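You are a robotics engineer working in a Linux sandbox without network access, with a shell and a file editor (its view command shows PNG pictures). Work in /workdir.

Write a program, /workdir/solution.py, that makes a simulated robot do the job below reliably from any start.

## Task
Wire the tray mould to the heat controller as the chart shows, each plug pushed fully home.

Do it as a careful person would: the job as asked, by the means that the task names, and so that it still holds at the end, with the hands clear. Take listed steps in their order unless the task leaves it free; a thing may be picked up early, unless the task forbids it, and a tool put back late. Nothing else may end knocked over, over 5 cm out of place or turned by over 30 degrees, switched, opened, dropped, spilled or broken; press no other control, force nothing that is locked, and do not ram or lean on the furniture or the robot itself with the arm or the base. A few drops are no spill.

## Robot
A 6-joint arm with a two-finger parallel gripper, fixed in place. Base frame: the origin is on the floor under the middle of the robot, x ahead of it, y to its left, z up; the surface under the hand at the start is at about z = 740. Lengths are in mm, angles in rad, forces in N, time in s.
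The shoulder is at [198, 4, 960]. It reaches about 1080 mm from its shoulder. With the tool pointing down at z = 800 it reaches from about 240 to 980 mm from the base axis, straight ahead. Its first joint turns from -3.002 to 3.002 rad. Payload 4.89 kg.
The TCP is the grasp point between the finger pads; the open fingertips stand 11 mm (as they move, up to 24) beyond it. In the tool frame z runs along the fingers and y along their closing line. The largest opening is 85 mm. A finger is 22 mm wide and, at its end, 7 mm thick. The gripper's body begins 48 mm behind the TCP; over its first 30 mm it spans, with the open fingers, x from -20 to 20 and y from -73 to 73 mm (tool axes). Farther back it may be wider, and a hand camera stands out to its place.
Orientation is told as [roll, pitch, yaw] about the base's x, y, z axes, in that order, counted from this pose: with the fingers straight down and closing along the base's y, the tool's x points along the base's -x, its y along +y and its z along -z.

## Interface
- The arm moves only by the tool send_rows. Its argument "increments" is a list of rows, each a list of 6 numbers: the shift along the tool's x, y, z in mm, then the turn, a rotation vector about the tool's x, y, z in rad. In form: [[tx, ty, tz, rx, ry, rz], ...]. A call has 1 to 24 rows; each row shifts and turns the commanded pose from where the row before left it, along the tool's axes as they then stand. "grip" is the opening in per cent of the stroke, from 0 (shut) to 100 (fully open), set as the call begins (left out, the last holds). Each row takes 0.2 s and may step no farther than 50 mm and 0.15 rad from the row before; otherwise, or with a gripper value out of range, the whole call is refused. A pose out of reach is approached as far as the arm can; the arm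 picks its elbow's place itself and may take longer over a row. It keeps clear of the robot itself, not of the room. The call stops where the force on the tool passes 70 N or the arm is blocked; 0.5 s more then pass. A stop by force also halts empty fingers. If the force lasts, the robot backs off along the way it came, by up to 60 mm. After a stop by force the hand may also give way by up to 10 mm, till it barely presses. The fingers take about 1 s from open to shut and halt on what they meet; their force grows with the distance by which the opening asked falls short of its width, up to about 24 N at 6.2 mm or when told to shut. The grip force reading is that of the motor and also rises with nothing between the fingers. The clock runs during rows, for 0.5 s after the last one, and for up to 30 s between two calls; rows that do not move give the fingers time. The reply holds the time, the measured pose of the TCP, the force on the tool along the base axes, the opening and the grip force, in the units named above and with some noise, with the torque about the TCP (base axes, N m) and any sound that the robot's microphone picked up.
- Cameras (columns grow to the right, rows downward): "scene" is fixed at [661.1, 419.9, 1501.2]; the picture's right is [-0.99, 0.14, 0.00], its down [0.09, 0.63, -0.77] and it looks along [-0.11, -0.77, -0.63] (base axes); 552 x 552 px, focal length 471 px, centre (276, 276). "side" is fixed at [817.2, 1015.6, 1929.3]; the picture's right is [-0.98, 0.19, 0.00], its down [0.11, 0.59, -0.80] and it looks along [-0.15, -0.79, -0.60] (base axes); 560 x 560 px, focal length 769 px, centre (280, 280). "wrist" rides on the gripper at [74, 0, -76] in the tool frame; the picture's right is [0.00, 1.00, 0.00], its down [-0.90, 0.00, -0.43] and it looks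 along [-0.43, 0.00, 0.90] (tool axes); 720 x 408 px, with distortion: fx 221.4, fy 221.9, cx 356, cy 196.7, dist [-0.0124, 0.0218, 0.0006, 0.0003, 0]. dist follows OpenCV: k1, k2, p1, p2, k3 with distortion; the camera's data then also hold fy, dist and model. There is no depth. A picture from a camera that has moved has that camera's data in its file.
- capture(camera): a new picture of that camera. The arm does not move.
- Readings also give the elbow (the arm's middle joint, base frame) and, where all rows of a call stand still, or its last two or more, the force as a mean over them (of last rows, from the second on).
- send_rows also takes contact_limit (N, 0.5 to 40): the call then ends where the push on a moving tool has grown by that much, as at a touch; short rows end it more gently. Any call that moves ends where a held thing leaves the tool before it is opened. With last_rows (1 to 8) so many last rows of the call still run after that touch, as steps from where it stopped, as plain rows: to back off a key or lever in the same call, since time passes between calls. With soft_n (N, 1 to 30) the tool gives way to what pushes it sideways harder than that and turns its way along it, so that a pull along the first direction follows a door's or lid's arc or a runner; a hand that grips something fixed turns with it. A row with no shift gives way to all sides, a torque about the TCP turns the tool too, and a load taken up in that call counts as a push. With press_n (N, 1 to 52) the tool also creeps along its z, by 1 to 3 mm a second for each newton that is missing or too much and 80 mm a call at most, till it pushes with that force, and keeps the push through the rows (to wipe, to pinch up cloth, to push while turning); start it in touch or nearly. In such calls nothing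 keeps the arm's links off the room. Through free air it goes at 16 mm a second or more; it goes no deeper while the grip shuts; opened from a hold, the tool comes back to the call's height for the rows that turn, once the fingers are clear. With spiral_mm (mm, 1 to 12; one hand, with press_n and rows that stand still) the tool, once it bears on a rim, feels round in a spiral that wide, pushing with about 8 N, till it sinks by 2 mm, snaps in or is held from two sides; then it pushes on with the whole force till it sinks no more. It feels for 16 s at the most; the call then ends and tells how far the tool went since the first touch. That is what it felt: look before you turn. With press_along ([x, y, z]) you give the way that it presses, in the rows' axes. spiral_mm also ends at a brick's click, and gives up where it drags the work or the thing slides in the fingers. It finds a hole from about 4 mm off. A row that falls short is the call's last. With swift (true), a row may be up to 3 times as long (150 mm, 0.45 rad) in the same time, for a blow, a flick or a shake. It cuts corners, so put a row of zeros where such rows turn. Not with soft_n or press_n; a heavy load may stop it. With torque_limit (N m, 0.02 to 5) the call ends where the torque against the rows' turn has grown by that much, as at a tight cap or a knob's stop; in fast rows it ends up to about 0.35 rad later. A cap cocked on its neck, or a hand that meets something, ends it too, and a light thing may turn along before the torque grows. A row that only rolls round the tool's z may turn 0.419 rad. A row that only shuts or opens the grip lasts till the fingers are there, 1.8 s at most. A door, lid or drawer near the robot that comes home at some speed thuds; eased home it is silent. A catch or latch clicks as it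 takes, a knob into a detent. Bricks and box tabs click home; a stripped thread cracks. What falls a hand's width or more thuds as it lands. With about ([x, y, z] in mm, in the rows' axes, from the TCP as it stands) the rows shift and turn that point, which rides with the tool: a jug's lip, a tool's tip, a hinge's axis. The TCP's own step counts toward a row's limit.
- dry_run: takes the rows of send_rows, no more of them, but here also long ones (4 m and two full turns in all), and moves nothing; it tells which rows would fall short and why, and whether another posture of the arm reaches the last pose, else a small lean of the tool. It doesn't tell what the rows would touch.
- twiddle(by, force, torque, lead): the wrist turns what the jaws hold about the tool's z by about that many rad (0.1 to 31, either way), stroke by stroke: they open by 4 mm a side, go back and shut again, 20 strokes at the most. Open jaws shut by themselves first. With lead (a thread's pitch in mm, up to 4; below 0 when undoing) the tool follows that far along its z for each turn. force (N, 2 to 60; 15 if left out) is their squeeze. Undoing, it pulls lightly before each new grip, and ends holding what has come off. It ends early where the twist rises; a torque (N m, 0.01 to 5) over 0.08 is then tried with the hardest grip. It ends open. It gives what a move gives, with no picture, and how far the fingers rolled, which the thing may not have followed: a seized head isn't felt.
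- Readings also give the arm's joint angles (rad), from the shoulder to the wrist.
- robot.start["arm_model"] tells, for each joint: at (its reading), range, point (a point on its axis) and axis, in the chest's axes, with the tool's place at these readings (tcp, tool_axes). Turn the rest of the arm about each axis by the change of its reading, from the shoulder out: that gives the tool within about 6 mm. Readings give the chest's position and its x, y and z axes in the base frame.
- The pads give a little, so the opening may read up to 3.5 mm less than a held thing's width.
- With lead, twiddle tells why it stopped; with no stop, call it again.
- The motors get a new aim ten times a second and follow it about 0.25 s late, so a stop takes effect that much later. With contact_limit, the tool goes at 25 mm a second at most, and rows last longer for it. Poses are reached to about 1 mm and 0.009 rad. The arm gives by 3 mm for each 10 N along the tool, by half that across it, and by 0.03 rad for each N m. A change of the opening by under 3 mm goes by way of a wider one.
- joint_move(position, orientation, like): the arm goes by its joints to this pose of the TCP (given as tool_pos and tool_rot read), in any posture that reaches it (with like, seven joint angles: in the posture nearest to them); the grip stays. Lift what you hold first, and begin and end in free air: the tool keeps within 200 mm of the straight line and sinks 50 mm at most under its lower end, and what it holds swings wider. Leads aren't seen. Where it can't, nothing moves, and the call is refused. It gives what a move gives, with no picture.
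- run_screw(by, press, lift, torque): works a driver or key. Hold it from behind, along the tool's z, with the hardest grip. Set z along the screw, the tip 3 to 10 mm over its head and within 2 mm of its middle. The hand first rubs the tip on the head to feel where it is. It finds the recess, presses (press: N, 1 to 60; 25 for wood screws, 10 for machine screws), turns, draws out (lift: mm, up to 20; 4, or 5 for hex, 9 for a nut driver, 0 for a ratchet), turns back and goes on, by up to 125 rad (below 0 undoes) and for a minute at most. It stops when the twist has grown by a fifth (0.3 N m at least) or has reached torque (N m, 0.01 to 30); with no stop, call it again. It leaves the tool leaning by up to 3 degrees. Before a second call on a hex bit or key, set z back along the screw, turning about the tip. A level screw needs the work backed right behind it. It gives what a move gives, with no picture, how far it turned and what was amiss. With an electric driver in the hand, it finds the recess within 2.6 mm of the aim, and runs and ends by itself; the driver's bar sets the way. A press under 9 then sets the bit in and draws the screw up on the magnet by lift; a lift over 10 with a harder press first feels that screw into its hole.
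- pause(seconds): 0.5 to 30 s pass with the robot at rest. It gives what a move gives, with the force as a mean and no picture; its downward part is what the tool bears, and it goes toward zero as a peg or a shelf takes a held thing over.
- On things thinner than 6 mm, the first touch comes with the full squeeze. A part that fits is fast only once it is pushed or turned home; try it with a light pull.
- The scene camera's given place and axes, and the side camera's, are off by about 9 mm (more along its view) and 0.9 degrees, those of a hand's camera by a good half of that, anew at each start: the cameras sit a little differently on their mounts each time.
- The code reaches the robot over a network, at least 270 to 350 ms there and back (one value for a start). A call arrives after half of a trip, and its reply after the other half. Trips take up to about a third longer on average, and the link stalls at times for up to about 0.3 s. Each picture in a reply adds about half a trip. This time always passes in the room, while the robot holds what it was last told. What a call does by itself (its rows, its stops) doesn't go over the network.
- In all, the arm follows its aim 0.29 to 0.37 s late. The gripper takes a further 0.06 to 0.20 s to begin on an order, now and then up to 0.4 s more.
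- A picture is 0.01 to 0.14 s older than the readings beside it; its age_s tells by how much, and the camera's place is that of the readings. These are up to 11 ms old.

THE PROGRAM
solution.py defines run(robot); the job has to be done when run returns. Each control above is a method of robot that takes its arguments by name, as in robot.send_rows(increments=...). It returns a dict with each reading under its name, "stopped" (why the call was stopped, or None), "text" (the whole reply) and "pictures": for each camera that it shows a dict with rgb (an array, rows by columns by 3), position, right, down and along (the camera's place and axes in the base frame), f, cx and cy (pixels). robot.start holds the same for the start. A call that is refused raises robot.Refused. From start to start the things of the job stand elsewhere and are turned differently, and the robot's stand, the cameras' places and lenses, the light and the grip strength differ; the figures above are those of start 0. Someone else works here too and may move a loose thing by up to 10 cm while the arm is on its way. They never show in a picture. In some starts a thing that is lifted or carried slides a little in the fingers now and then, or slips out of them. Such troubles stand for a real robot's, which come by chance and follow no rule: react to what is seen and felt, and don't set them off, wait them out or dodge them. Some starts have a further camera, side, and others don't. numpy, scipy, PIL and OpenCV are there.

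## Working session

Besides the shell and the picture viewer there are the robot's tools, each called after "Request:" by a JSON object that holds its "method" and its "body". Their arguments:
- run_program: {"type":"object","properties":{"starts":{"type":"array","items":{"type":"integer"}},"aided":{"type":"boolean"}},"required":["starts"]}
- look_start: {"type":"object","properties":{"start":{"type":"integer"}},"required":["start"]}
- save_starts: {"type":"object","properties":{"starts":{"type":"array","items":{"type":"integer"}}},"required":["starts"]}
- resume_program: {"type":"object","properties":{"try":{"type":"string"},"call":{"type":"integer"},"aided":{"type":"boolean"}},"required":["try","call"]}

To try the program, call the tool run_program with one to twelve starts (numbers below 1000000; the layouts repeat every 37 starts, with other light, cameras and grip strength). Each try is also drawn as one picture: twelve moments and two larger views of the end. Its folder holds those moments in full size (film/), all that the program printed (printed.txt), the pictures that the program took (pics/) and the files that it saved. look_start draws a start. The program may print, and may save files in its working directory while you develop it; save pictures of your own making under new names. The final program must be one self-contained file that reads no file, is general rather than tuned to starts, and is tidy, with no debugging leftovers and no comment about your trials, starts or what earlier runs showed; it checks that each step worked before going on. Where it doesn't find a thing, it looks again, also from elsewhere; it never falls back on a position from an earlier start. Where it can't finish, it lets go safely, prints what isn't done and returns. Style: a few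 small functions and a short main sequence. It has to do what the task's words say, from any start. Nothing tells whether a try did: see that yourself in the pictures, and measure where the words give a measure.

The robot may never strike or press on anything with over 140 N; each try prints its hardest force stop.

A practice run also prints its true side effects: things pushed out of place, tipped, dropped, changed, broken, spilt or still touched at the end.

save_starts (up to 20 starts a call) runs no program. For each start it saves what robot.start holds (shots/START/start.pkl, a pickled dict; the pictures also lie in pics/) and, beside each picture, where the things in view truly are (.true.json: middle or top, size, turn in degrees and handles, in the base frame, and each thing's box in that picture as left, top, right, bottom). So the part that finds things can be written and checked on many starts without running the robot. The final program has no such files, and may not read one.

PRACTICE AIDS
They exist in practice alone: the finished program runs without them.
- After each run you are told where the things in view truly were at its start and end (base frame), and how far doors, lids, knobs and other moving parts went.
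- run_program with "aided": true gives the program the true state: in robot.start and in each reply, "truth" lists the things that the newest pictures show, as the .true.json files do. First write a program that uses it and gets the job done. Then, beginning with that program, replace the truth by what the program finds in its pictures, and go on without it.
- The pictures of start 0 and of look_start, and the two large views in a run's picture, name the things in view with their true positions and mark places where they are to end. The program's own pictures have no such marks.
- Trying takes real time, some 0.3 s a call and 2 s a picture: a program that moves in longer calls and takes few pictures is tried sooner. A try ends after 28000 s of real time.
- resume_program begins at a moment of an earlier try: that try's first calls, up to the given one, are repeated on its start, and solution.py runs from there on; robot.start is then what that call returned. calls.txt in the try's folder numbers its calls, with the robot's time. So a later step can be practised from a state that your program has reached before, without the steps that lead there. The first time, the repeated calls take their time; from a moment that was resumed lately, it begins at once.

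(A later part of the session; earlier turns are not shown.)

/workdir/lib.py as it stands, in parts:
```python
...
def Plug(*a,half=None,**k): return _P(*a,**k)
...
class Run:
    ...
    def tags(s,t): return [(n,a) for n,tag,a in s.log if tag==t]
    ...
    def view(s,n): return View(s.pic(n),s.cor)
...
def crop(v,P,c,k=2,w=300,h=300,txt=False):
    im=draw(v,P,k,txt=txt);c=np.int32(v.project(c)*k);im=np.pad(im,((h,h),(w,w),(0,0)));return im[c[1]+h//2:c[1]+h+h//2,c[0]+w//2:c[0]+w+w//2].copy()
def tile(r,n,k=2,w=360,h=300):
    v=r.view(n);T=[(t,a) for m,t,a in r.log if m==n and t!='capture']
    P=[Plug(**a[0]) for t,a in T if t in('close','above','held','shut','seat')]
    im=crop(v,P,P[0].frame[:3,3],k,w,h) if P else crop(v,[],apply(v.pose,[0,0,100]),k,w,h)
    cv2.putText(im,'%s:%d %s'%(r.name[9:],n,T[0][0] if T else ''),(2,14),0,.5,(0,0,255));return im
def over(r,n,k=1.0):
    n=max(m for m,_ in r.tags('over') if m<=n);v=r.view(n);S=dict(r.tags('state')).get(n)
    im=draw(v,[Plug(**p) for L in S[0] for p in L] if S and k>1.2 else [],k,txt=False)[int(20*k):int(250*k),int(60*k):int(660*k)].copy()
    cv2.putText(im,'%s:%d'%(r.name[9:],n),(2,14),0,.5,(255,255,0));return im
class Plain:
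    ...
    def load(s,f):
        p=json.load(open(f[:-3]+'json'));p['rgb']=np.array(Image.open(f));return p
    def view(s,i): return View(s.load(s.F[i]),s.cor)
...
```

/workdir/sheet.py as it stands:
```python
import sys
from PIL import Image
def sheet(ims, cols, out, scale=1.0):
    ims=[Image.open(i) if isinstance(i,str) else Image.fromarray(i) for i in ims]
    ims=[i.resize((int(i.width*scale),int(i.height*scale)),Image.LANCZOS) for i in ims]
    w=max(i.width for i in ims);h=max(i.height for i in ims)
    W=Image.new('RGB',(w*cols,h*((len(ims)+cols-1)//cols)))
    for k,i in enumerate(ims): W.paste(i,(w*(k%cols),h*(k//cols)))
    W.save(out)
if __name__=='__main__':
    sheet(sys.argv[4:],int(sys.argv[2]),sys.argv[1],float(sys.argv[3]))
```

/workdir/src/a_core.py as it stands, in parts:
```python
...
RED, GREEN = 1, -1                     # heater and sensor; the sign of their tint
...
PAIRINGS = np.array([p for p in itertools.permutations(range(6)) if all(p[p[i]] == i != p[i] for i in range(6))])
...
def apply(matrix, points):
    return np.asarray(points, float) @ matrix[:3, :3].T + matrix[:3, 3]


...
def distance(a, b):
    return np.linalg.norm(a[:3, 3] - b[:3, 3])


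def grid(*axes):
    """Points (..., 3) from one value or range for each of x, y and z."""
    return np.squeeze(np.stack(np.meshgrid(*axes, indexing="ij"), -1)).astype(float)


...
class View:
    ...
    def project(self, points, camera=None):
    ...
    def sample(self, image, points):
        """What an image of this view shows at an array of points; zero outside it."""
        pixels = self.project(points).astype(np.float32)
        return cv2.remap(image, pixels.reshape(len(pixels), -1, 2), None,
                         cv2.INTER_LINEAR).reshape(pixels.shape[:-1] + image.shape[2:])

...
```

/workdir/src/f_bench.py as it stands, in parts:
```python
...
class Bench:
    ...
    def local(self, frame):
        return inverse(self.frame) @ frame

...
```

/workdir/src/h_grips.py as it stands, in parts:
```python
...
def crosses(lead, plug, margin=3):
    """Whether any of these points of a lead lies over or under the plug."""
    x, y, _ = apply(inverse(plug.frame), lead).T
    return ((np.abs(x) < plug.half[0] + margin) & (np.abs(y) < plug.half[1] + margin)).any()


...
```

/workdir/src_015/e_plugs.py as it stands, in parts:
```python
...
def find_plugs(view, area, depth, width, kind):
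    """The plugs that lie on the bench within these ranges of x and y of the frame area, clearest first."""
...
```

Request:
{"method": "run_program", "body": {"starts": [108,75,84,85,86,89,92,96,99,100,105,109], "aided": true}}

```text
start 108: the program ran to its end; ended at 978 s after 528 calls; force stops 0; side effects: none; picture: runs/018_start108/film.png
truly, at the start (base frame, mm): heater lead middle [491.0, -358.0, 744.0]; heater plug middle [694.0, -174.0, 749.0], turned -48.0 degrees; heater plug middle [287.0, -542.0, 749.0], turned 132.0 degrees; sensor lead middle [487.0, -497.0, 743.0]; sensor plug middle [653.0, -281.0, 746.0], turned -44.0 degrees; sensor plug middle [320.0, -714.0, 746.0], turned 143.0 degrees; heater lead middle [525.0, -413.0, 745.0]; heater plug middle [739.0, -243.0, 749.0], turned -45.0 degrees; heater plug middle [315.0, -588.0, 749.0], turned 129.0 degrees; sensor lead middle [689.0, -408.0, 743.0]; sensor plug middle [924.0, -269.0, 746.0], turned -55.0 degrees; sensor plug middle [461.0, -556.0, 746.0], turned 129.0 degrees; heater lead middle [587.0, -478.0, 745.0]; heater plug middle [781.0, -284.0, 749.0], turned -45.0 degrees; heater plug middle [382.0, -661.0, 749.0], turned 127.0 degrees; sensor lead middle [635.0, -504.0, 744.0]
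truly, at the end (base frame, mm): heater lead middle [565.0, -428.0, 759.0]; heater plug middle [714.0, -480.0, 782.0], turned -135.0 degrees; heater plug middle [624.0, -570.0, 782.0], turned -135.0 degrees; sensor lead middle [506.0, -496.0, 757.0]; sensor plug middle [683.0, -511.0, 782.0], turned -135.0 degrees; sensor plug middle [530.0, -663.0, 782.0], turned -135.0 degrees; heater lead middle [633.0, -401.0, 758.0]; heater plug middle [839.0, -356.0, 782.0], turned -135.0 degrees; heater plug middle [593.0, -601.0, 782.0], turned -135.0 degrees; sensor lead middle [600.0, -481.0, 768.0]; sensor plug middle [807.0, -386.0, 782.0], turned -135.0 degrees; sensor plug middle [499.0, -694.0, 782.0], turned -135.0 degrees; heater lead middle [573.0, -463.0, 757.0]; heater plug middle [777.0, -418.0, 782.0], turned -135.0 degrees; heater plug middle [561.0, -632.0, 781.0], turned -135.0 degrees; sensor lead middle [543.0, -518.0, 763.0]
Looking again, since something is in the fingers' way.
Looking again, since a plug slipped from the fingers.
All six leads are wired as the chart shows.

start 75: the program ran to its end; ended at 952 s after 520 calls; force stops 0; side effects: none; picture: runs/018_start75/film.png
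truly, at the start (base frame, mm): heater lead middle [556.0, -220.0, 745.0]; heater plug middle [763.0, -44.0, 749.0], turned -45.0 degrees; heater plug middle [345.0, -391.0, 749.0], turned 135.0 degrees; sensor lead middle [498.0, -300.0, 743.0]; sensor plug middle [707.0, -126.0, 747.0], turned -57.0 degrees; sensor plug middle [327.0, -512.0, 746.0], turned 147.0 degrees; heater lead middle [412.0, -347.0, 744.0]; heater plug middle [599.0, -146.0, 749.0], turned -45.0 degrees; heater plug middle [232.0, -554.0, 749.0], turned 142.0 degrees; sensor lead middle [658.0, -356.0, 743.0]; sensor plug middle [848.0, -159.0, 746.0], turned -42.0 degrees; sensor plug middle [474.0, -560.0, 750.0], turned 139.0 degrees; heater lead middle [492.0, -384.0, 744.0]; heater plug middle [679.0, -184.0, 749.0], turned -43.0 degrees; heater plug middle [304.0, -585.0, 749.0], turned 137.0 degrees; sensor lead middle [613.0, -423.0, 744.0]
truly, at the end (base frame, mm): heater lead middle [598.0, -293.0, 761.0]; heater plug middle [804.0, -249.0, 782.0], turned -135.0 degrees; heater plug middle [558.0, -495.0, 782.0], turned -135.0 degrees; sensor lead middle [479.0, -383.0, 758.0]; sensor plug middle [648.0, -404.0, 782.0], turned -135.0 degrees; sensor plug middle [495.0, -557.0, 782.0], turned -135.0 degrees; heater lead middle [529.0, -323.0, 760.0]; heater plug middle [679.0, -374.0, 782.0], turned -135.0 degrees; heater plug middle [589.0, -464.0, 782.0], turned -135.0 degrees; sensor lead middle [518.0, -413.0, 757.0]; sensor plug middle [710.0, -342.0, 782.0], turned -135.0 degrees; sensor plug middle [433.0, -619.0, 782.0], turned -135.0 degrees; heater lead middle [544.0, -333.0, 757.0]; heater plug middle [741.0, -311.0, 782.0], turned -135.0 degrees; heater plug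 middle [526.0, -526.0, 782.0], turned -135.0 degrees; sensor lead middle [563.0, -382.0, 759.0]
Looking again, since a plug slipped from the fingers.
All six leads are wired as the chart shows.

start 84: the program ran to its end; ended at 812 s after 448 calls; force stops 0; side effects: none; picture: runs/018_start84/film.png
truly, at the start (base frame, mm): heater lead middle [547.0, -219.0, 744.0]; heater plug middle [745.0, -28.0, 749.0], turned -46.0 degrees; heater plug middle [349.0, -409.0, 749.0], turned 134.0 degrees; sensor lead middle [598.0, -256.0, 743.0]; sensor plug middle [792.0, -62.0, 746.0], turned -45.0 degrees; sensor plug middle [404.0, -450.0, 746.0], turned 135.0 degrees; heater lead middle [694.0, -237.0, 746.0]; heater plug middle [939.0, -114.0, 749.0], turned -61.0 degrees; heater plug middle [441.0, -342.0, 749.0], turned 110.0 degrees; sensor lead middle [652.0, -312.0, 743.0]; sensor plug middle [846.0, -119.0, 746.0], turned -45.0 degrees; sensor plug middle [459.0, -506.0, 746.0], turned 135.0 degrees; heater lead middle [554.0, -400.0, 745.0]; heater plug middle [786.0, -256.0, 749.0], turned -54.0 degrees; heater plug middle [325.0, -551.0, 749.0], turned 127.0 degrees; sensor lead middle [683.0, -415.0, 743.0]
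truly, at the end (base frame, mm): heater lead middle [635.0, -288.0, 759.0]; heater plug middle [785.0, -338.0, 782.0], turned -135.0 degrees; heater plug middle [695.0, -429.0, 782.0], turned -135.0 degrees; sensor lead middle [579.0, -352.0, 758.0]; sensor plug middle [754.0, -369.0, 782.0], turned -135.0 degrees; sensor plug middle [601.0, -522.0, 782.0], turned -135.0 degrees; heater lead middle [649.0, -317.0, 760.0]; heater plug middle [847.0, -276.0, 782.0], turned -135.0 degrees; heater plug middle [632.0, -491.0, 782.0], turned -135.0 degrees; sensor lead middle [619.0, -370.0, 762.0]; sensor plug middle [816.0, -307.0, 782.0], turned -135.0 degrees; sensor plug middle [539.0, -584.0, 782.0], turned -135.0 degrees; heater lead middle [702.0, -263.0, 757.0]; heater plug middle [910.0, -214.0, 782.0], turned -135.0 degrees; heater plug middle [664.0, -460.0, 782.0], turned -135.0 degrees; sensor lead middle [672.0, -339.0, 765.0]
All six leads are wired as the chart shows.

start 85: the program ran to its end; ended at 920 s after 498 calls; force stops 0; side effects: none; picture: runs/018_start85/film.png
truly, at the start (base frame, mm): heater lead middle [535.0, -184.0, 744.0]; heater plug middle [725.0, 14.0, 749.0], turned -44.0 degrees; heater plug middle [345.0, -382.0, 749.0], turned 136.0 degrees; sensor lead middle [598.0, -185.0, 743.0]; sensor plug middle [792.0, 8.0, 746.0], turned -45.0 degrees; sensor plug middle [404.0, -379.0, 746.0], turned 135.0 degrees; heater lead middle [569.0, -281.0, 744.0]; heater plug middle [750.0, -76.0, 749.0], turned -41.0 degrees; heater plug middle [387.0, -487.0, 749.0], turned 139.0 degrees; sensor lead middle [653.0, -241.0, 743.0]; sensor plug middle [847.0, -47.0, 746.0], turned -45.0 degrees; sensor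 plug middle [460.0, -434.0, 746.0], turned 135.0 degrees; heater lead middle [598.0, -339.0, 744.0]; heater plug middle [794.0, -147.0, 749.0], turned -46.0 degrees; heater plug middle [402.0, -531.0, 749.0], turned 134.0 degrees; sensor lead middle [699.0, -322.0, 743.0]
truly, at the end (base frame, mm): heater lead middle [639.0, -213.0, 759.0]; heater plug middle [785.0, -268.0, 782.0], turned -135.0 degrees; heater plug middle [695.0, -358.0, 781.0], turned -135.0 degrees; sensor lead middle [582.0, -277.0, 758.0]; sensor plug middle [754.0, -298.0, 782.0], turned -135.0 degrees; sensor plug middle [601.0, -451.0, 782.0], turned -135.0 degrees; heater lead middle [703.0, -188.0, 760.0]; heater plug middle [910.0, -143.0, 782.0], turned -135.0 degrees; heater plug middle [663.0, -389.0, 781.0], turned -135.0 degrees; sensor lead middle [606.0, -303.0, 762.0]; sensor plug middle [816.0, -236.0, 782.0], turned -135.0 degrees; sensor plug middle [539.0, -513.0, 782.0], turned -135.0 degrees; heater lead middle [650.0, -231.0, 756.0]; heater plug middle [847.0, -205.0, 782.0], turned -135.0 degrees; heater plug middle [632.0, -420.0, 782.0], turned -135.0 degrees; sensor lead middle [672.0, -275.0, 763.0]
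Looking again, since a plug slipped from the fingers.
All six leads are wired as the chart shows.

start 86: the program ran to its end; ended at 992 s after 526 calls; force stops 0; side effects: none; picture: runs/018_start86/film.png
truly, at the start (base frame, mm): heater lead middle [461.0, -476.0, 745.0]; heater plug middle [657.0, -287.0, 749.0], turned -46.0 degrees; heater plug middle [316.0, -700.0, 749.0], turned 161.0 degrees; sensor lead middle [648.0, -391.0, 744.0]; sensor plug middle [810.0, -185.0, 746.0], turned -43.0 degrees; sensor plug middle [657.0, -589.0, 750.0], turned -113.0 degrees; heater lead middle [533.0, -450.0, 745.0]; heater plug middle [748.0, -289.0, 749.0], turned -40.0 degrees; heater plug middle [319.0, -610.0, 749.0], turned 142.0 degrees; sensor lead middle [731.0, -410.0, 743.0]; sensor plug middle [940.0, -233.0, 746.0], turned -50.0 degrees; sensor plug middle [521.0, -586.0, 746.0], turned 130.0 degrees; heater lead middle [646.0, -614.0, 744.0]; heater plug middle [836.0, -417.0, 749.0], turned -45.0 degrees; heater plug middle [450.0, -806.0, 749.0], turned 135.0 degrees; sensor lead middle [709.0, -508.0, 743.0]
truly, at the end (base frame, mm): heater lead middle [702.0, -400.0, 763.0]; heater plug middle [910.0, -355.0, 782.0], turned -135.0 degrees; heater plug middle [663.0, -601.0, 782.0], turned -135.0 degrees; sensor lead middle [598.0, -475.0, 760.0]; sensor plug middle [754.0, -510.0, 782.0], turned -135.0 degrees; sensor plug middle [601.0, -663.0, 782.0], turned -135.0 degrees; heater lead middle [626.0, -446.0, 761.0]; heater plug middle [785.0, -480.0, 782.0], turned -135.0 degrees; heater plug middle [695.0, -570.0, 781.0], turned -135.0 degrees; sensor lead middle [621.0, -511.0, 764.0]; sensor plug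 middle [816.0, -448.0, 782.0], turned -135.0 degrees; sensor plug middle [539.0, -726.0, 782.0], turned -135.0 degrees; heater lead middle [646.0, -463.0, 757.0]; heater plug middle [847.0, -417.0, 782.0], turned -135.0 degrees; heater plug middle [632.0, -632.0, 782.0], turned -135.0 degrees; sensor lead middle [673.0, -490.0, 755.0]
Looking again, since a plug slipped from the fingers.
All six leads are wired as the chart shows.

start 89: the program ran to its end; ended at 868 s after 486 calls; force stops 0; side effects: none; picture: runs/018_start89/film.png
truly, at the start (base frame, mm): heater lead middle [486.0, -326.0, 744.0]; heater plug middle [681.0, -133.0, 749.0], turned -45.0 degrees; heater plug middle [292.0, -519.0, 749.0], turned 135.0 degrees; sensor lead middle [572.0, -283.0, 743.0]; sensor plug middle [764.0, -88.0, 746.0], turned -45.0 degrees; sensor plug middle [379.0, -477.0, 746.0], turned 135.0 degrees; heater lead middle [538.0, -414.0, 744.0]; heater plug middle [700.0, -193.0, 749.0], turned -37.0 degrees; heater plug middle [377.0, -634.0, 749.0], turned 132.0 degrees; sensor lead middle [618.0, -347.0, 744.0]; sensor plug middle [811.0, -153.0, 746.0], turned -45.0 degrees; sensor plug middle [424.0, -540.0, 746.0], turned 135.0 degrees; heater lead middle [606.0, -453.0, 744.0]; heater plug middle [768.0, -232.0, 749.0], turned -36.0 degrees; heater plug middle [445.0, -677.0, 749.0], turned 145.0 degrees; sensor lead middle [687.0, -431.0, 743.0]
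truly, at the end (base frame, mm): heater lead middle [598.0, -325.0, 759.0]; heater plug middle [750.0, -374.0, 782.0], turned -135.0 degrees; heater plug middle [659.0, -464.0, 781.0], turned -135.0 degrees; sensor lead middle [541.0, -389.0, 759.0]; sensor plug middle [718.0, -404.0, 782.0], turned -135.0 degrees; sensor plug middle [566.0, -557.0, 782.0], turned -135.0 degrees; heater lead middle [668.0, -296.0, 760.0]; heater plug middle [874.0, -249.0, 782.0], turned -135.0 degrees; heater plug middle [628.0, -495.0, 782.0], turned -135.0 degrees; sensor lead middle [571.0, -408.0, 764.0]; sensor plug middle [781.0, -342.0, 782.0], turned -135.0 degrees; sensor plug middle [503.0, -619.0, 782.0], turned -135.0 degrees; heater lead middle [617.0, -332.0, 757.0]; heater plug middle [812.0, -311.0, 782.0], turned -135.0 degrees; heater plug middle [597.0, -526.0, 782.0], turned -135.0 degrees; sensor lead middle [638.0, -383.0, 757.0]
All six leads are wired as the chart shows.

start 92: the program ran to its end; ended at 985 s after 536 calls; force stops 0; side effects: none; picture: runs/018_start92/film.png
truly, at the start (base frame, mm): heater lead middle [557.0, -154.0, 744.0]; heater plug middle [759.0, 31.0, 749.0], turned -48.0 degrees; heater plug middle [354.0, -340.0, 749.0], turned 132.0 degrees; sensor lead middle [598.0, -186.0, 743.0]; sensor plug middle [792.0, 8.0, 746.0], turned -45.0 degrees; sensor plug middle [404.0, -379.0, 746.0], turned 135.0 degrees; heater lead middle [512.0, -219.0, 744.0]; heater plug middle [715.0, -34.0, 749.0], turned -48.0 degrees; heater plug middle [310.0, -405.0, 749.0], turned 132.0 degrees; sensor lead middle [681.0, -196.0, 743.0]; sensor plug middle [874.0, 0.0, 746.0], turned -45.0 degrees; sensor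 plug middle [489.0, -390.0, 746.0], turned 135.0 degrees; heater lead middle [747.0, -270.0, 745.0]; heater plug middle [932.0, -67.0, 749.0], turned -46.0 degrees; heater plug middle [573.0, -482.0, 749.0], turned 142.0 degrees; sensor lead middle [648.0, -382.0, 743.0]
truly, at the end (base frame, mm): heater lead middle [638.0, -214.0, 758.0]; heater plug middle [785.0, -268.0, 782.0], turned -135.0 degrees; heater plug middle [695.0, -358.0, 782.0], turned -135.0 degrees; sensor lead middle [573.0, -287.0, 759.0]; sensor plug middle [754.0, -299.0, 782.0], turned -135.0 degrees; sensor plug middle [601.0, -451.0, 782.0], turned -135.0 degrees; heater lead middle [703.0, -187.0, 765.0]; heater plug middle [910.0, -143.0, 782.0], turned -135.0 degrees; heater plug middle [664.0, -389.0, 782.0], turned -135.0 degrees; sensor lead middle [606.0, -303.0, 763.0]; sensor plug middle [816.0, -236.0, 782.0], turned -135.0 degrees; sensor plug middle [539.0, -514.0, 782.0], turned -135.0 degrees; heater lead middle [651.0, -229.0, 756.0]; heater plug middle [847.0, -206.0, 782.0], turned -135.0 degrees; heater plug middle [632.0, -420.0, 782.0], turned -135.0 degrees; sensor lead middle [672.0, -275.0, 763.0]
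All six leads are wired as the chart shows.

start 96: the program ran to its end; ended at 804 s after 436 calls; force stops 0; side effects: none; picture: runs/018_start96/film.png
truly, at the start (base frame, mm): heater lead middle [496.0, -201.0, 744.0]; heater plug middle [686.0, -3.0, 749.0], turned -44.0 degrees; heater plug middle [306.0, -400.0, 749.0], turned 138.0 degrees; sensor lead middle [654.0, -204.0, 743.0]; sensor plug middle [875.0, -42.0, 746.0], turned -53.0 degrees; sensor plug middle [432.0, -364.0, 747.0], turned 124.0 degrees; heater lead middle [581.0, -236.0, 744.0]; heater plug middle [776.0, -43.0, 749.0], turned -44.0 degrees; heater plug middle [390.0, -431.0, 749.0], turned 132.0 degrees; sensor lead middle [626.0, -271.0, 746.0]; sensor plug middle [855.0, -125.0, 746.0], turned 120.0 degrees; sensor plug middle [389.0, -347.0, 752.0], turned -115.0 degrees; heater lead middle [578.0, -320.0, 746.0]; heater plug middle [785.0, -141.0, 749.0], turned -46.0 degrees; heater plug middle [371.0, -499.0, 749.0], turned 133.0 degrees; sensor lead middle [551.0, -357.0, 744.0]
truly, at the end (base frame, mm): heater lead middle [602.0, -249.0, 760.0]; heater plug middle [750.0, -303.0, 782.0], turned -135.0 degrees; heater plug middle [659.0, -393.0, 782.0], turned -135.0 degrees; sensor lead middle [573.0, -300.0, 759.0]; sensor plug middle [718.0, -334.0, 782.0], turned -135.0 degrees; sensor plug middle [566.0, -487.0, 782.0], turned -135.0 degrees; heater lead middle [668.0, -227.0, 758.0]; heater plug middle [874.0, -179.0, 782.0], turned -135.0 degrees; heater plug middle [628.0, -425.0, 782.0], turned -135.0 degrees; sensor lead middle [631.0, -306.0, 768.0]; sensor plug middle [843.0, -209.0, 782.0], turned 45.0 degrees; sensor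 plug middle [535.0, -518.0, 782.0], turned 45.0 degrees; heater lead middle [612.0, -300.0, 760.0]; heater plug middle [812.0, -241.0, 782.0], turned 159.0 degrees; heater plug middle [597.0, -456.0, 782.0], turned -135.0 degrees; sensor lead middle [571.0, -346.0, 760.0]
All six leads are wired as the chart shows.

start 99: the program ran to its end; ended at 553 s after 290 calls; force stops 0; side effects: none; picture: runs/018_start99/film.png
truly, at the start (base frame, mm): heater lead middle [457.0, -246.0, 744.0]; heater plug middle [659.0, -60.0, 749.0], turned -47.0 degrees; heater plug middle [256.0, -433.0, 749.0], turned 134.0 degrees; sensor lead middle [492.0, -291.0, 743.0]; sensor plug middle [686.0, -98.0, 746.0], turned -45.0 degrees; sensor plug middle [298.0, -485.0, 746.0], turned 135.0 degrees; heater lead middle [458.0, -360.0, 744.0]; heater plug middle [659.0, -173.0, 749.0], turned -47.0 degrees; heater plug middle [258.0, -547.0, 749.0], turned 133.0 degrees; sensor lead middle [542.0, -336.0, 743.0]; sensor plug middle [741.0, -153.0, 746.0], turned -45.0 degrees; sensor plug middle [304.0, -428.0, 747.0], turned 82.0 degrees; heater lead middle [505.0, -414.0, 744.0]; heater plug middle [704.0, -225.0, 749.0], turned -47.0 degrees; heater plug middle [304.0, -600.0, 749.0], turned 128.0 degrees; sensor lead middle [582.0, -440.0, 743.0]
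truly, at the end (base frame, mm): heater lead middle [527.0, -259.0, 756.0]; heater plug middle [672.0, -49.0, 749.0], turned -53.0 degrees; heater plug middle [557.0, -495.0, 782.0], turned -135.0 degrees; sensor lead middle [448.0, -344.0, 752.0]; sensor plug middle [648.0, -405.0, 782.0], turned -135.0 degrees; sensor plug middle [278.0, -504.0, 746.0], turned 144.0 degrees; heater lead middle [510.0, -315.0, 751.0]; heater plug middle [693.0, -149.0, 749.0], turned -58.0 degrees; heater plug middle [526.0, -526.0, 782.0], turned -135.0 degrees; sensor lead middle [471.0, -298.0, 730.0]; sensor plug middle [710.0, -342.0, 782.0], turned -135.0 degrees; sensor plug middle [334.0, -285.0, 571.0], turned 77.0 degrees; heater lead middle [530.0, -322.0, 761.0]; heater plug middle [679.0, -374.0, 782.0], turned -135.0 degrees; heater plug middle [589.0, -464.0, 782.0], turned -135.0 degrees; sensor lead middle [582.0, -440.0, 743.0]
Looking again, since not all plugs are to be seen.
Looking again, since not all plugs are to be seen.
Looking again, since not all plugs are to be seen.
Looking again, since not all plugs are to be seen.
Looking again, since not all plugs are to be seen.
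Looking again, since not all plugs are to be seen.
Looking again, since not all plugs are to be seen.
Looking again, since not all plugs are to be seen.
The wiring is not done: not all plugs are to be seen; sockets still empty: H2, SA, S1, SB, H1, SC.

start 100: the program ran to its end; ended at 968 s after 509 calls; force stops 0; side effects: none; picture: runs/018_start100/film.png
truly, at the start (base frame, mm): heater lead middle [388.0, -373.0, 744.0]; heater plug middle [571.0, -169.0, 749.0], turned -42.0 degrees; heater plug middle [205.0, -578.0, 749.0], turned 138.0 degrees; sensor lead middle [566.0, -280.0, 744.0]; sensor plug middle [796.0, -133.0, 746.0], turned -57.0 degrees; sensor plug middle [329.0, -417.0, 750.0], turned 117.0 degrees; heater lead middle [466.0, -368.0, 745.0]; heater plug middle [661.0, -176.0, 749.0], turned -49.0 degrees; heater plug middle [272.0, -563.0, 749.0], turned 135.0 degrees; sensor lead middle [500.0, -372.0, 744.0]; sensor plug middle [636.0, -139.0, 747.0], turned -19.0 degrees; sensor plug middle [318.0, -576.0, 746.0], turned 135.0 degrees; heater lead middle [446.0, -503.0, 744.0]; heater plug middle [643.0, -311.0, 749.0], turned -46.0 degrees; heater plug middle [250.0, -694.0, 749.0], turned 134.0 degrees; sensor lead middle [603.0, -393.0, 743.0]
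truly, at the end (base frame, mm): heater lead middle [491.0, -362.0, 760.0]; heater plug middle [644.0, -409.0, 782.0], turned -135.0 degrees; heater plug middle [553.0, -500.0, 782.0], turned -135.0 degrees; sensor lead middle [475.0, -437.0, 768.0]; sensor plug middle [675.0, -377.0, 782.0], turned -135.0 degrees; sensor plug middle [397.0, -655.0, 782.0], turned -135.0 degrees; heater lead middle [563.0, -332.0, 759.0]; heater plug middle [768.0, -284.0, 781.0], turned -135.0 degrees; heater plug middle [522.0, -531.0, 782.0], turned -135.0 degrees; sensor lead middle [431.0, -432.0, 756.0]; sensor plug middle [612.0, -440.0, 782.0], turned -135.0 degrees; sensor plug middle [460.0, -593.0, 782.0], turned -135.0 degrees; heater lead middle [504.0, -397.0, 758.0]; heater plug middle [706.0, -347.0, 782.0], turned -135.0 degrees; heater plug middle [491.0, -562.0, 782.0], turned -135.0 degrees; sensor lead middle [532.0, -414.0, 759.0]
Looking again, since a plug slipped from the fingers.
Looking again, since a plug slipped from the fingers.
All six leads are wired as the chart shows.

start 105: the program ran to its end; ended at 675 s after 360 calls; force stops 0; side effects: none; picture: runs/018_start105/film.png
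truly, at the start (base frame, mm): heater lead middle [572.0, -362.0, 744.0]; heater plug middle [759.0, -161.0, 749.0], turned -43.0 degrees; heater plug middle [385.0, -563.0, 749.0], turned 137.0 degrees; sensor lead middle [667.0, -308.0, 743.0]; sensor plug middle [853.0, -106.0, 746.0], turned -43.0 degrees; sensor plug middle [481.0, -509.0, 746.0], turned 137.0 degrees; heater lead middle [622.0, -438.0, 744.0]; heater plug middle [819.0, -248.0, 749.0], turned -46.0 degrees; heater plug middle [425.0, -629.0, 749.0], turned 134.0 degrees; sensor lead middle [751.0, -385.0, 743.0]; sensor plug middle [953.0, -198.0, 746.0], turned -48.0 degrees; sensor plug middle [550.0, -571.0, 746.0], turned 133.0 degrees; heater lead middle [710.0, -450.0, 744.0]; heater plug middle [917.0, -271.0, 749.0], turned -56.0 degrees; heater plug middle [520.0, -649.0, 749.0], turned 137.0 degrees; sensor lead middle [663.0, -533.0, 743.0]
truly, at the end (base frame, mm): heater lead middle [672.0, -391.0, 762.0]; heater plug middle [821.0, -444.0, 782.0], turned -135.0 degrees; heater plug middle [730.0, -535.0, 782.0], turned -135.0 degrees; sensor lead middle [584.0, -421.0, 751.0]; sensor plug middle [789.0, -475.0, 782.0], turned -135.0 degrees; sensor plug middle [424.0, -587.0, 746.0], turned 151.0 degrees; heater lead middle [668.0, -362.0, 751.0]; heater plug middle [839.0, -174.0, 749.0], turned -64.0 degrees; heater plug middle [668.0, -597.0, 782.0], turned -135.0 degrees; sensor lead middle [747.0, -303.0, 758.0]; sensor plug middle [852.0, -413.0, 782.0], turned -136.0 degrees; sensor plug middle [627.0, -455.0, 746.0], turned 150.0 degrees; heater lead middle [719.0, -364.0, 753.0]; heater plug middle [938.0, -267.0, 749.0], turned -89.0 degrees; heater plug middle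 [699.0, -566.0, 782.0], turned -135.0 degrees; sensor lead middle [631.0, -457.0, 745.0]
Looking again, since something is in the fingers' way.
Looking again, since not all plugs are to be seen.
Looking again, since not all plugs are to be seen.
Looking again, since not all plugs are to be seen.
Looking again, since not all plugs are to be seen.
Looking again, since not all plugs are to be seen.
Looking again, since not all plugs are to be seen.
Looking again, since not all plugs are to be seen.
Looking again, since not all plugs are to be seen.
The wiring is not done: not all plugs are to be seen; sockets still empty: H2, SA, S1, SB, H1, SC.

start 109: the program ran to its end; ended at 821 s after 449 calls; force stops 0; side effects: none; picture: runs/018_start109/film.png
truly, at the start (base frame, mm): heater lead middle [450.0, -294.0, 744.0]; heater plug middle [636.0, -93.0, 749.0], turned -42.0 degrees; heater plug middle [268.0, -499.0, 749.0], turned 138.0 degrees; sensor lead middle [570.0, -206.0, 743.0]; sensor plug middle [758.0, -8.0, 746.0], turned -45.0 degrees; sensor plug middle [405.0, -422.0, 749.0], turned 147.0 degrees; heater lead middle [501.0, -349.0, 744.0]; heater plug middle [695.0, -155.0, 749.0], turned -45.0 degrees; heater plug middle [307.0, -543.0, 749.0], turned 135.0 degrees; sensor lead middle [583.0, -311.0, 743.0]; sensor plug middle [776.0, -118.0, 746.0], turned -45.0 degrees; sensor plug middle [389.0, -505.0, 746.0], turned 135.0 degrees; heater lead middle [587.0, -412.0, 744.0]; heater plug middle [796.0, -233.0, 749.0], turned -49.0 degrees; heater plug middle [379.0, -591.0, 749.0], turned 131.0 degrees; sensor lead middle [692.0, -342.0, 743.0]
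truly, at the end (base frame, mm): heater lead middle [568.0, -284.0, 759.0]; heater plug middle [714.0, -338.0, 782.0], turned -135.0 degrees; heater plug middle [624.0, -429.0, 782.0], turned -135.0 degrees; sensor lead middle [515.0, -346.0, 758.0]; sensor plug middle [683.0, -369.0, 782.0], turned -135.0 degrees; sensor plug middle [530.0, -522.0, 782.0], turned -135.0 degrees; heater lead middle [634.0, -258.0, 758.0]; heater plug middle [839.0, -214.0, 782.0], turned -135.0 degrees; heater plug middle [593.0, -460.0, 781.0], turned -135.0 degrees; sensor lead middle [536.0, -373.0, 762.0]; sensor plug middle [745.0, -307.0, 782.0], turned -135.0 degrees; sensor plug middle [468.0, -584.0, 782.0], turned -135.0 degrees; heater lead middle [578.0, -326.0, 756.0]; heater plug middle [777.0, -276.0, 782.0], turned -135.0 degrees; heater plug middle [561.0, -491.0, 781.0], turned -135.0 degrees; sensor lead middle [602.0, -342.0, 760.0]
All six leads are wired as the chart shows.
```

```bash
cd /workdir && python summ.py '018_*' && python - <<'E'
from lib import *
ims=[]
for s in (99,105):
    r=Run('018_start%d'%s);O=[n for n,_ in r.tags('state')]
    O.append(min(n for n,_ in r.tags('over') if n>O[-1]))
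    print(O)
    ims+=[over(r,n)[:,30:570] for n in O[-9:]]
    while len(ims)%3: ims.append(ims[-1]*0)
sheet(ims,3,'v/f18.png')
E
```

```text
018_start75 g31 snaps 12 S3 HA DROP85 F85(ipped from the fingers) H3 HB S2 mE mE HC H2 SA mv mE S1 mE SB mv H1 SC
018_start84 g41 snaps 12 S3 HA edge63 mv H3 HB S2 HC H2 mv mE SA S1 mv mE SB mE H1 SC
018_start85 g41 snaps 12 S3 HA H3 HB S2 mE HC H2 mE DROP237 F237(ipped from the fingers) mE SA S1 mE mE SB H1 SC RESEAT467
018_start86 g24 snaps 12 S3 mv HA H3 mE HB edge139 mv S2 HC mv mE DROP235 F235(ipped from the fingers) mE H2 SA mv mE mE S1 SB mv H1 SC
018_start89 g38 snaps 12 S3 HA H3 HB S2 HC mE H2 SA S1 mE mE SB mv H1 SC RESEAT439 RESEAT465
018_start92 g44 snaps 12 S3 HA H3 mE HB S2 HC mE cov256 mE!256 H2 mv SA mv S1 mE SB mE H1 SC
018_start96 g28 snaps 12 S3 HA sp79 H3 mE HB S2 sp181 HC H2 SA S1 edge269 mv SB H1 SC RESEAT403
018_start99 g40 snaps 6 S3 HA H3 HB S2 HC F204(l plugs are to be seen) F216(l plugs are to be seen) F228(l plugs are to be seen) F240(l plugs are to be seen) F252(l plugs are to be seen) F264(l plugs are to be seen) F276(l plugs are to be seen) F288(l plugs are to be seen)
018_start100 g34 snaps 12 S3 HA H3 edge85 mv HB DROP129 F129(ipped from the fingers) DROP142 F142(ipped from the fingers) S2 mv HC mE H2 SA mv mv mv mv S1 mE SB H1 SC RESEAT492
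018_start105 g30 snaps 6 S3 HA H3 HB S2 mE HC mE H2 mv F232(is in the fingers' way) mE mv F274(l plugs are to be seen) F286(l plugs are to be seen) F298(l plugs are to be seen) F310(l plugs are to be seen) F322(l plugs are to be seen) F334(l plugs are to be seen) F346(l plugs are to be seen) F358(l plugs are to be seen)
018_start108 g36 snaps 12 S3 HA H3 HB S2 mE HC mv H2 SA cov246 mv!248 cov264 mv!266 way284(-1.88) mv S1 cov327 mv!329 cov345 mv F351(is in the fingers' way) cov357 mE mE SB DROP424 F424(ipped from the fingers) H1 SC
018_start109 g24 snaps 12 S3 HA H3 HB S2 mE mE HC mE mE H2 SA mv S1 mE SB H1 SC
[38, 65, 89, 114, 141, 170, 196]
[38, 64, 90, 113, 140, 155, 181, 199, 221, 236, 252, 266]
```

View /workdir/v/f18.png

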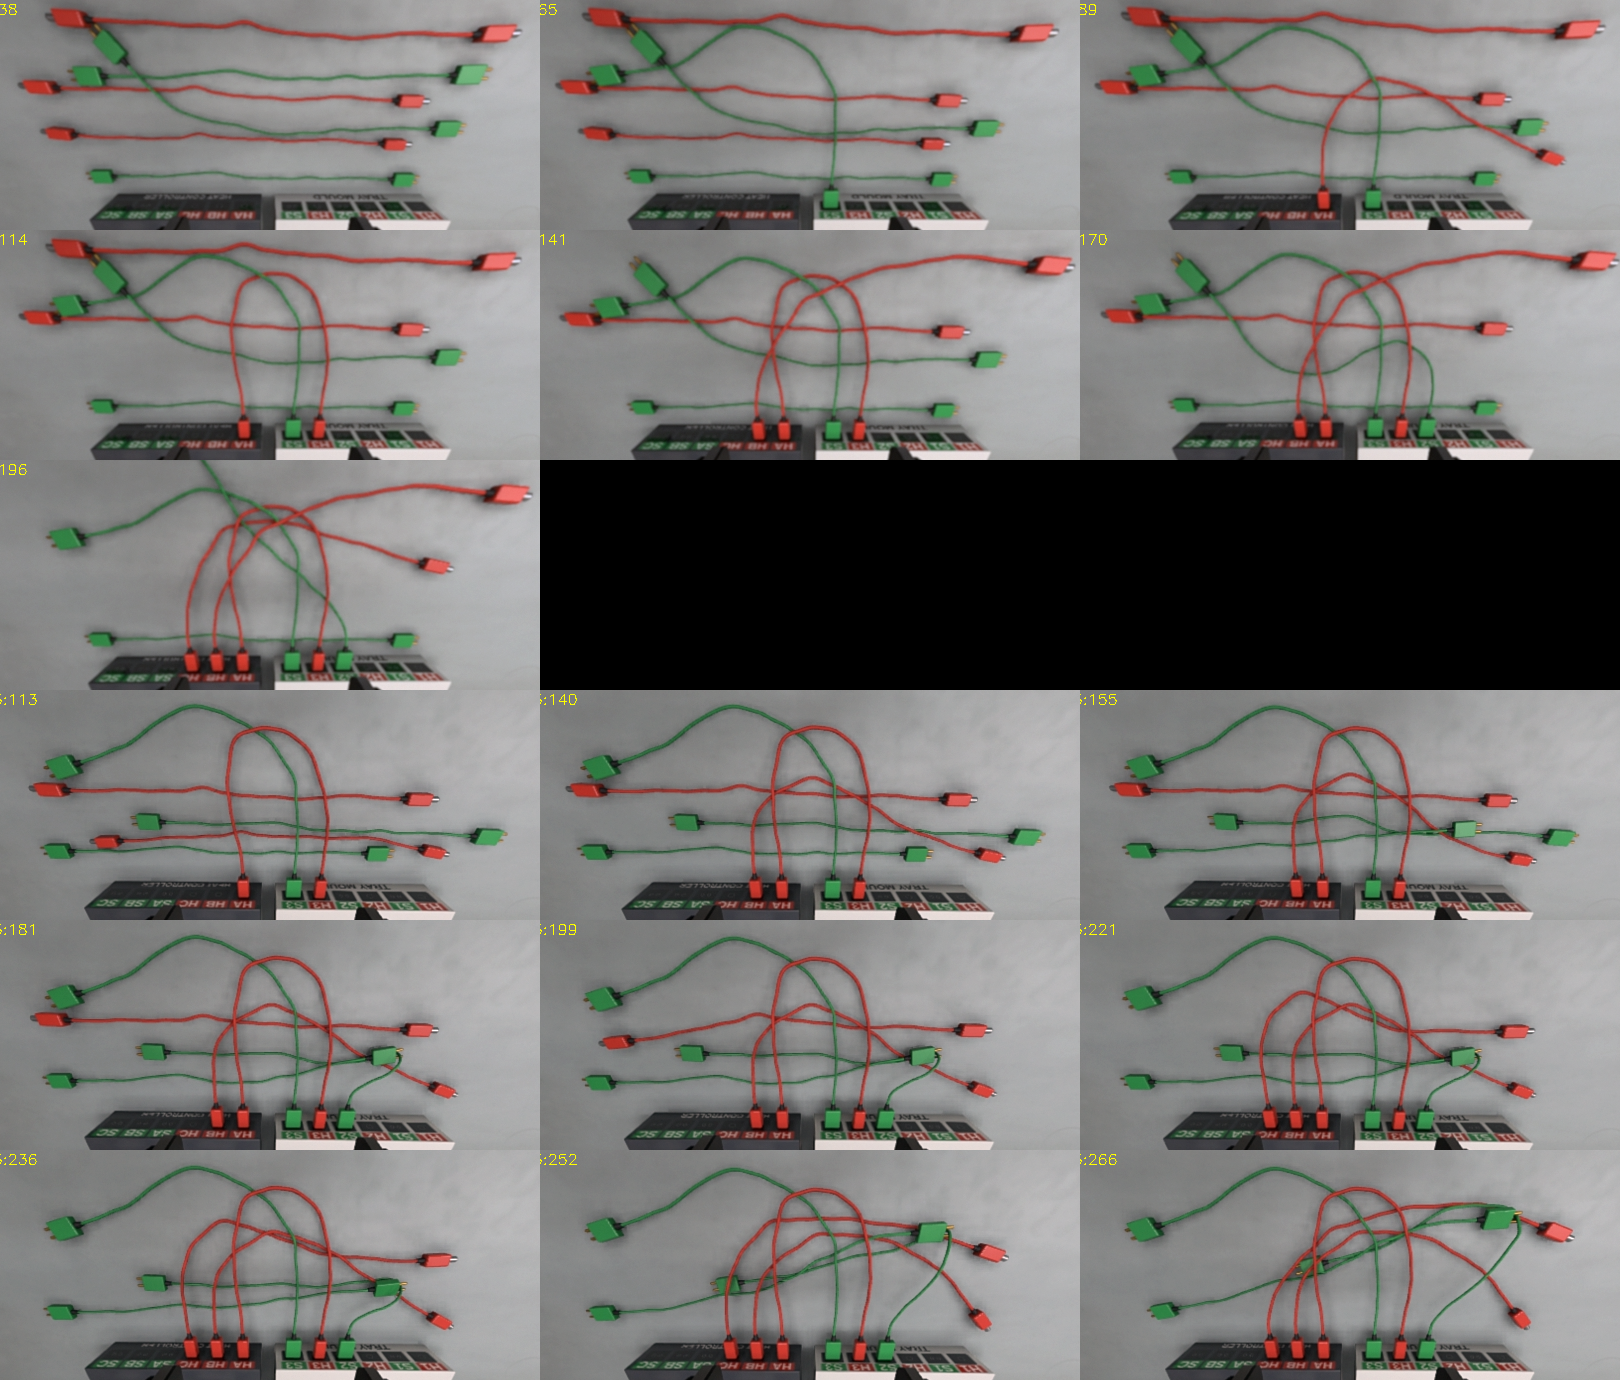

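```bash
cd /workdir && cat > t28.py <<'E'
from lib import *
from scipy.optimize import linear_sum_assignment
import re
rows=[]
for d in sorted(glob.glob('runs/01[0158]*')):
    if not os.path.exists(d+'/log.pkl'): continue
    r=Run(d[5:]);S=r.tags('state');A=r.tags('above');txt=open(d+'/out.txt').read()
    acts=[(int(m[1]),m[2]) for m in re.finditer(r'\[(\d+) \d+\] (MOVE|PLUG \w+)',txt)]
    for (n,P),(m,Q) in zip(S,S[1:]):
        h=[a[0] for k,a in A if n<k<m];act=[a for k,a in acts if n<=k<m]
        if not h or not act: continue
        allp=P[0][0]+P[0][1];H=min(allp,key=lambda p:distance(p['frame'],h[0]['frame']))
        for a,b,c in zip(P[0],Q[0],P[1]):
            pa,pb=(np.array([r.bench.local(p['frame'])[:2,3] for p in q]) for q in (a,b))
            D=np.linalg.norm(pa[:,None]-pb,axis=2);C=np.sqrt(D)
            hi=[i for i,p in enumerate(a) if p is H]
            if hi: C[hi[0]]=[0 if q['socket'] and q['socket']==act[0][5:] else 5 for q in b]
            far=PAIRINGS[np.argmin(c)][hi[0]] if hi else -1
            for i,j in zip(*linear_sum_assignment(C)):
                if a[i] is H or a[i]['socket']: continue
                g=np.linalg.norm(H['lead'][:,None,:2]-a[i]['lead'][:,:2],axis=2);w=np.argwhere(g<6)
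                w=w[np.argmin(w.sum(1))]*8+8 if len(w) else (999,999)
                rows.append((r.name,n,m,act[0],i==far,bool(crosses(H['lead'],Plug(**a[i]))),int(w[0]),int(w[1]),D[i,j],pa[i].round(),pb[j].round()))
pickle.dump(rows,open('v/shifts.pkl','wb'))
def st(name,R):
    d=np.array([x[8] for x in R]);print(name,len(d),'>20:',(d>20).sum(),'>50:',(d>50).sum(),'>80:',(d>80).sum())
for act in ('PLUG','MOVE'):
    R=[x for x in rows if x[3][:4]==act]
    st(act+' far end',[x for x in R if x[4]]);R=[x for x in R if not x[4]]
    st(act+' plug on/under lead',[x for x in R if x[5]]);R=[x for x in R if not x[5]]
    for lo,hi in ((0,120),(120,240),(240,360),(360,600),(600,9999)): st(act+' leads cross %d-%d'%(lo,hi),[x for x in R if lo<=x[6]+x[7]<hi])
for x in rows:
    if x[8]>50 and not x[4]: print(*x[:4],*x[5:8],int(x[8]),*x[9:])
E
python t28.py
```

```text
PLUG far end 244 >20: 137 >50: 79 >80: 20
PLUG plug on/under lead 21 >20: 7 >50: 3 >80: 0
PLUG leads cross 0-120 16 >20: 2 >50: 1 >80: 0
PLUG leads cross 120-240 52 >20: 9 >50: 1 >80: 0
PLUG leads cross 240-360 58 >20: 4 >50: 0 >80: 0
PLUG leads cross 360-600 48 >20: 2 >50: 0 >80: 0
PLUG leads cross 600-9999 2240 >20: 9 >50: 1 >80: 0
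MOVE far end 149 >20: 29 >50: 2 >80: 0
MOVE plug on/under lead 11 >20: 2 >50: 2 >80: 1
MOVE leads cross 0-120 5 >20: 0 >50: 0 >80: 0
MOVE leads cross 120-240 25 >20: 1 >50: 0 >80: 0
MOVE leads cross 240-360 17 >20: 1 >50: 1 >80: 0
MOVE leads cross 360-600 15 >20: 0 >50: 0 >80: 0
MOVE leads cross 600-9999 660 >20: 14 >50: 3 >80: 0
011_start53 210 239 PLUG HC False 144 72 55 [-130. -196.] [-181. -175.]
011_start65 133 160 PLUG HB True 999 999 67 [ -90. -237.] [ -94. -170.]
011_start67 168 196 MOVE False 999 999 61 [-81. 287.] [-142.  295.]
011_start67 202 228 MOVE True 999 999 52 [-142.  295.] [-91. 303.]
011_start67 228 258 MOVE True 999 999 133 [-91. 303.] [-224.  298.]
011_start67 258 277 MOVE False 999 999 63 [-224.  298.] [-278.  263.]
015_start56 92 108 MOVE False 208 40 55 [-168.  183.] [-224.  181.]
015_start60 341 369 PLUG S1 False 999 999 54 [-129. -303.] [-131. -249.]
015_start63 65 87 PLUG HA True 208 8 52 [-232. -143.] [-280. -122.]
018_start100 59 85 PLUG HA True 208 8 57 [-233. -143.] [-285. -120.]
018_start105 236 252 MOVE False 999 999 55 [-116. -185.] [-116. -130.]
018_start108 193 223 PLUG HC False 80 8 70 [-123. -229.] [-185. -195.]
```

```bash
cd /workdir && cat > t29.py <<'E'
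from lib import *
rows=pickle.load(open('v/shifts.pkl','rb'));R={}
def dense(points,n=120):
    return np.array([np.interp(np.linspace(0,len(points)-1,n),range(len(points)),c) for c in points.T]).T
out=[]
for x in rows:
    if x[3][:4]!='PLUG' or x[4] or not(x[5] or x[6]+x[7]<600): continue
    r=R.setdefault(x[0],None) or Run(x[0]);R[x[0]]=r
    P=dict(r.tags('state'))[x[1]];allp=P[0][0]+P[0][1];h=[a[0] for k,a in r.tags('above') if x[1]<k][0]
    H=Plug(**min(allp,key=lambda p:distance(p['frame'],h['frame'])));O=Plug(**min(allp,key=lambda p:np.linalg.norm(r.bench.local(p['frame'])[:2,3]-x[9])))
    v=r.view(x[1])
    a=dense(H.lead);b=dense(np.r_[apply(O.frame,grid(np.arange(30,-28,-8),0,0)),O.lead])
    g=np.linalg.norm(v.project(a)[:,None]-v.project(b),axis=2)
    i=np.flatnonzero(g.min(1)<1.5)
    t=(O.kind*v.sample(v.tint,a[i])).max() if len(i) else -1
    out.append((t,x[0][4:],x[1],'same' if H.kind==O.kind else 'diff',x[5],x[6],x[7],int(x[8]),int(x[9][0]),int(x[10][0]-x[9][0])))
import collections
D=[o for o in out if o[3]=='diff'];print(np.histogram([o[0] for o in D],[-2,-.5,-.2,-.1,-.05,0,.05,.1,1])[0])
for name,S in (('diff top',[o for o in D if o[0]>-.03]),('diff under',[o for o in D if o[0]<=-.03]),('same',[o for o in out if o[3]=='same'])):
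    print(name,len(S),'x<-190:',sum(o[8]<-190 for o in S))
    for o in sorted(S,key=lambda o:o[6]):
        if o[7]>15 or (o[8]<-190 and name!='diff under' and o[6]<170): print('   %.2f'%o[0],*o[1:3],*o[4:])
E
python t29.py
```

```text
[33 17 19  2  0  2  9 50]
diff top 61 x<-190: 6
   0.24 start54 143 True 88 8 21 -138 -20
   0.10 start63 65 True 208 8 52 -232 -48
   0.14 start70 183 True 88 8 18 -115 -10
   0.20 start100 59 True 208 8 57 -233 -52
   0.10 start108 193 False 80 8 70 -123 -62
   0.15 start58 62 False 112 24 15 -199 -15
   0.17 start96 137 True 96 24 6 -197 -5
   0.20 start65 160 False 56 32 37 -159 -11
   0.10 start48 208 False 88 40 27 -137 -26
   0.12 start62 62 False 128 40 17 -242 -15
   0.23 start86 181 False 208 40 24 -101 -18
   0.12 start45 223 False 32 48 16 -128 -1
   0.16 start89 128 False 160 56 37 -128 -15
   0.12 start60 271 False 160 64 32 -136 -25
   0.16 start53 210 False 144 72 55 -130 -51
   0.17 start96 137 False 96 72 25 -240 -19
   0.08 start84 228 False 200 88 37 -156 -36
   0.08 start92 314 False 208 104 31 -136 -18
   0.23 start50 143 False 32 136 21 -56 4
   0.15 start53 210 False 72 152 33 -121 0
   0.18 start40 177 False 16 208 24 -157 -7
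   0.04 start100 251 False 168 216 29 -126 -3
   0.25 start40 139 False 184 232 18 -80 9
   0.12 start65 133 True 999 999 67 -90 -4
diff under 71 x<-190: 24
   -0.21 start109 255 False 160 240 31 -114 -5
   -1.00 start63 225 False 104 248 20 -148 -3
same 63 x<-190: 17
   0.40 start67 66 True 104 8 41 -186 -21
   0.25 start54 244 True 120 8 35 -130 -36
   0.33 start69 64 True 104 8 30 -161 -24
   0.31 start56 108 False 168 16 0 -224 1
   0.36 start66 83 True 168 16 8 -269 -8
   0.29 start108 299 False 128 32 6 -222 -6
   0.29 start96 241 False 8 56 13 -266 -10
   0.35 start64 226 False 40 88 22 -172 10
   0.35 start86 118 False 216 104 7 -266 0
   0.35 start67 347 False 152 112 14 -218 -2
   0.34 start66 61 False 240 112 1 -271 2
   0.40 start51 89 False 192 144 0 -244 0
   0.36 start86 78 False 64 144 1 -193 2
   0.30 start62 258 False 176 152 0 -290 0
```

```bash
cd /workdir && awk '/^\[140 /{f=1} /^\[278 /{f=0} f' runs/018_start105/out.txt | grep -E "=====|close|MOVE|FAILED|shut|PLUG" | cut -c1-130; python - <<'E'
from lib import *
r=Run('018_start105');ims=[]
for n in (266,268,270,272,274):
    v=r.view(n);P=find_plugs(v,r.B,(-220,-80),(-160,-20),GREEN);print(n,[(p.score,r.bench.local(p.frame)[:2,3]) for p in P])
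    ims.append(crop(v,P,np.array([627,-455,746.]),3,360,300))
ims+=[tile(r,n) for n,_ in r.tags('capture') if 221<n<250 and n not in dict(r.tags('over'))]
sheet(ims[:10],5,'v/f105.png')
E
```

```text
[140 254] ===== S2
[142 260] close [-63.8 185.3   6.5  -0.1  -0.   90.1] 6.5 0.98 way 3.0
[142 260] MOVE from [-63.8 185.3] to [-108.8  185.3] width 34.0 least 1
[148 270] shut 34.0 [0.9, 0.7, 1.0]
[155 281] ===== S2
[157 287] close [-96.2 343.1   6.5  -0.1  -0.   85. ] 6.5 0.99 way 3.0
[157 287] PLUG S2 1
[163 299] shut 25.4 [0.7, -0.1, -0.3]
[181 329] ===== HC
[183 335] close [-164.1 -323.3    9.     0.2   -0.3  -89. ] 9.0 0.9 way 2.0
[183 335] MOVE from [-164.1 -323.3] to [-134.1 -293.3] width 34.0 least 1
[192 349] shut 33.9 [-0.4, 0.3, 0.0]
[199 361] ===== HC
[201 367] close [-134.7 -296.6    9.     0.2   -0.1  -82.2] 9.0 0.89 way 2.0
[201 367] PLUG HC 1
[207 379] shut 18.0 [0.6, 0.4, -0.6]
[221 404] ===== H2
[223 409] close [-117.   178.6   17.    -6.6   -9.   101. ] 6.5 0.84 way 2.24
[223 409] MOVE from [-117.   178.6] to [-207.   163.6] width 25.0 least 1
[232 425] shut 15.7 [0.2, -1.6, 4.9]
[232 425] FAILED something is in the fingers' way
[236 433] ===== H2
[238 439] close [-112.4  185.7   14.5    3.9    5.4   95.8] 6.5 0.72 way 2.7
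[238 439] MOVE from [-112.4  185.7] to [-202.4  170.7] width 34.0 least 1
[245 451] shut 34.1 [0.2, 0.3, 0.0]
[252 463] ===== H2
[254 468] close [-195.8  169.8   14.9    3.9    0.3   93.3] 6.5 0.83 way 2.1
[254 468] MOVE from [-195.8  169.8] to [-225.8  199.8] width 25.0 least 1
[259 479] shut 24.7 [1.2, 0.7, 0.1]
[274 507] FAILED not all plugs are to be seen
[286 530] FAILED not all plugs are to be seen
[298 554] FAILED not all plugs are to be seen
[310 577] FAILED not all plugs are to be seen
[322 600] FAILED not all plugs are to be seen
[334 623] FAILED not all plugs are to be seen
[346 647] FAILED not all plugs are to be seen
[358 670] FAILED not all plugs are to be seen
266 []
268 [(np.float32(0.44690692), array([-144.,  -56.]))]
270 [(np.float32(0.42047548), array([-144.,  -58.]))]
272 []
274 []
```

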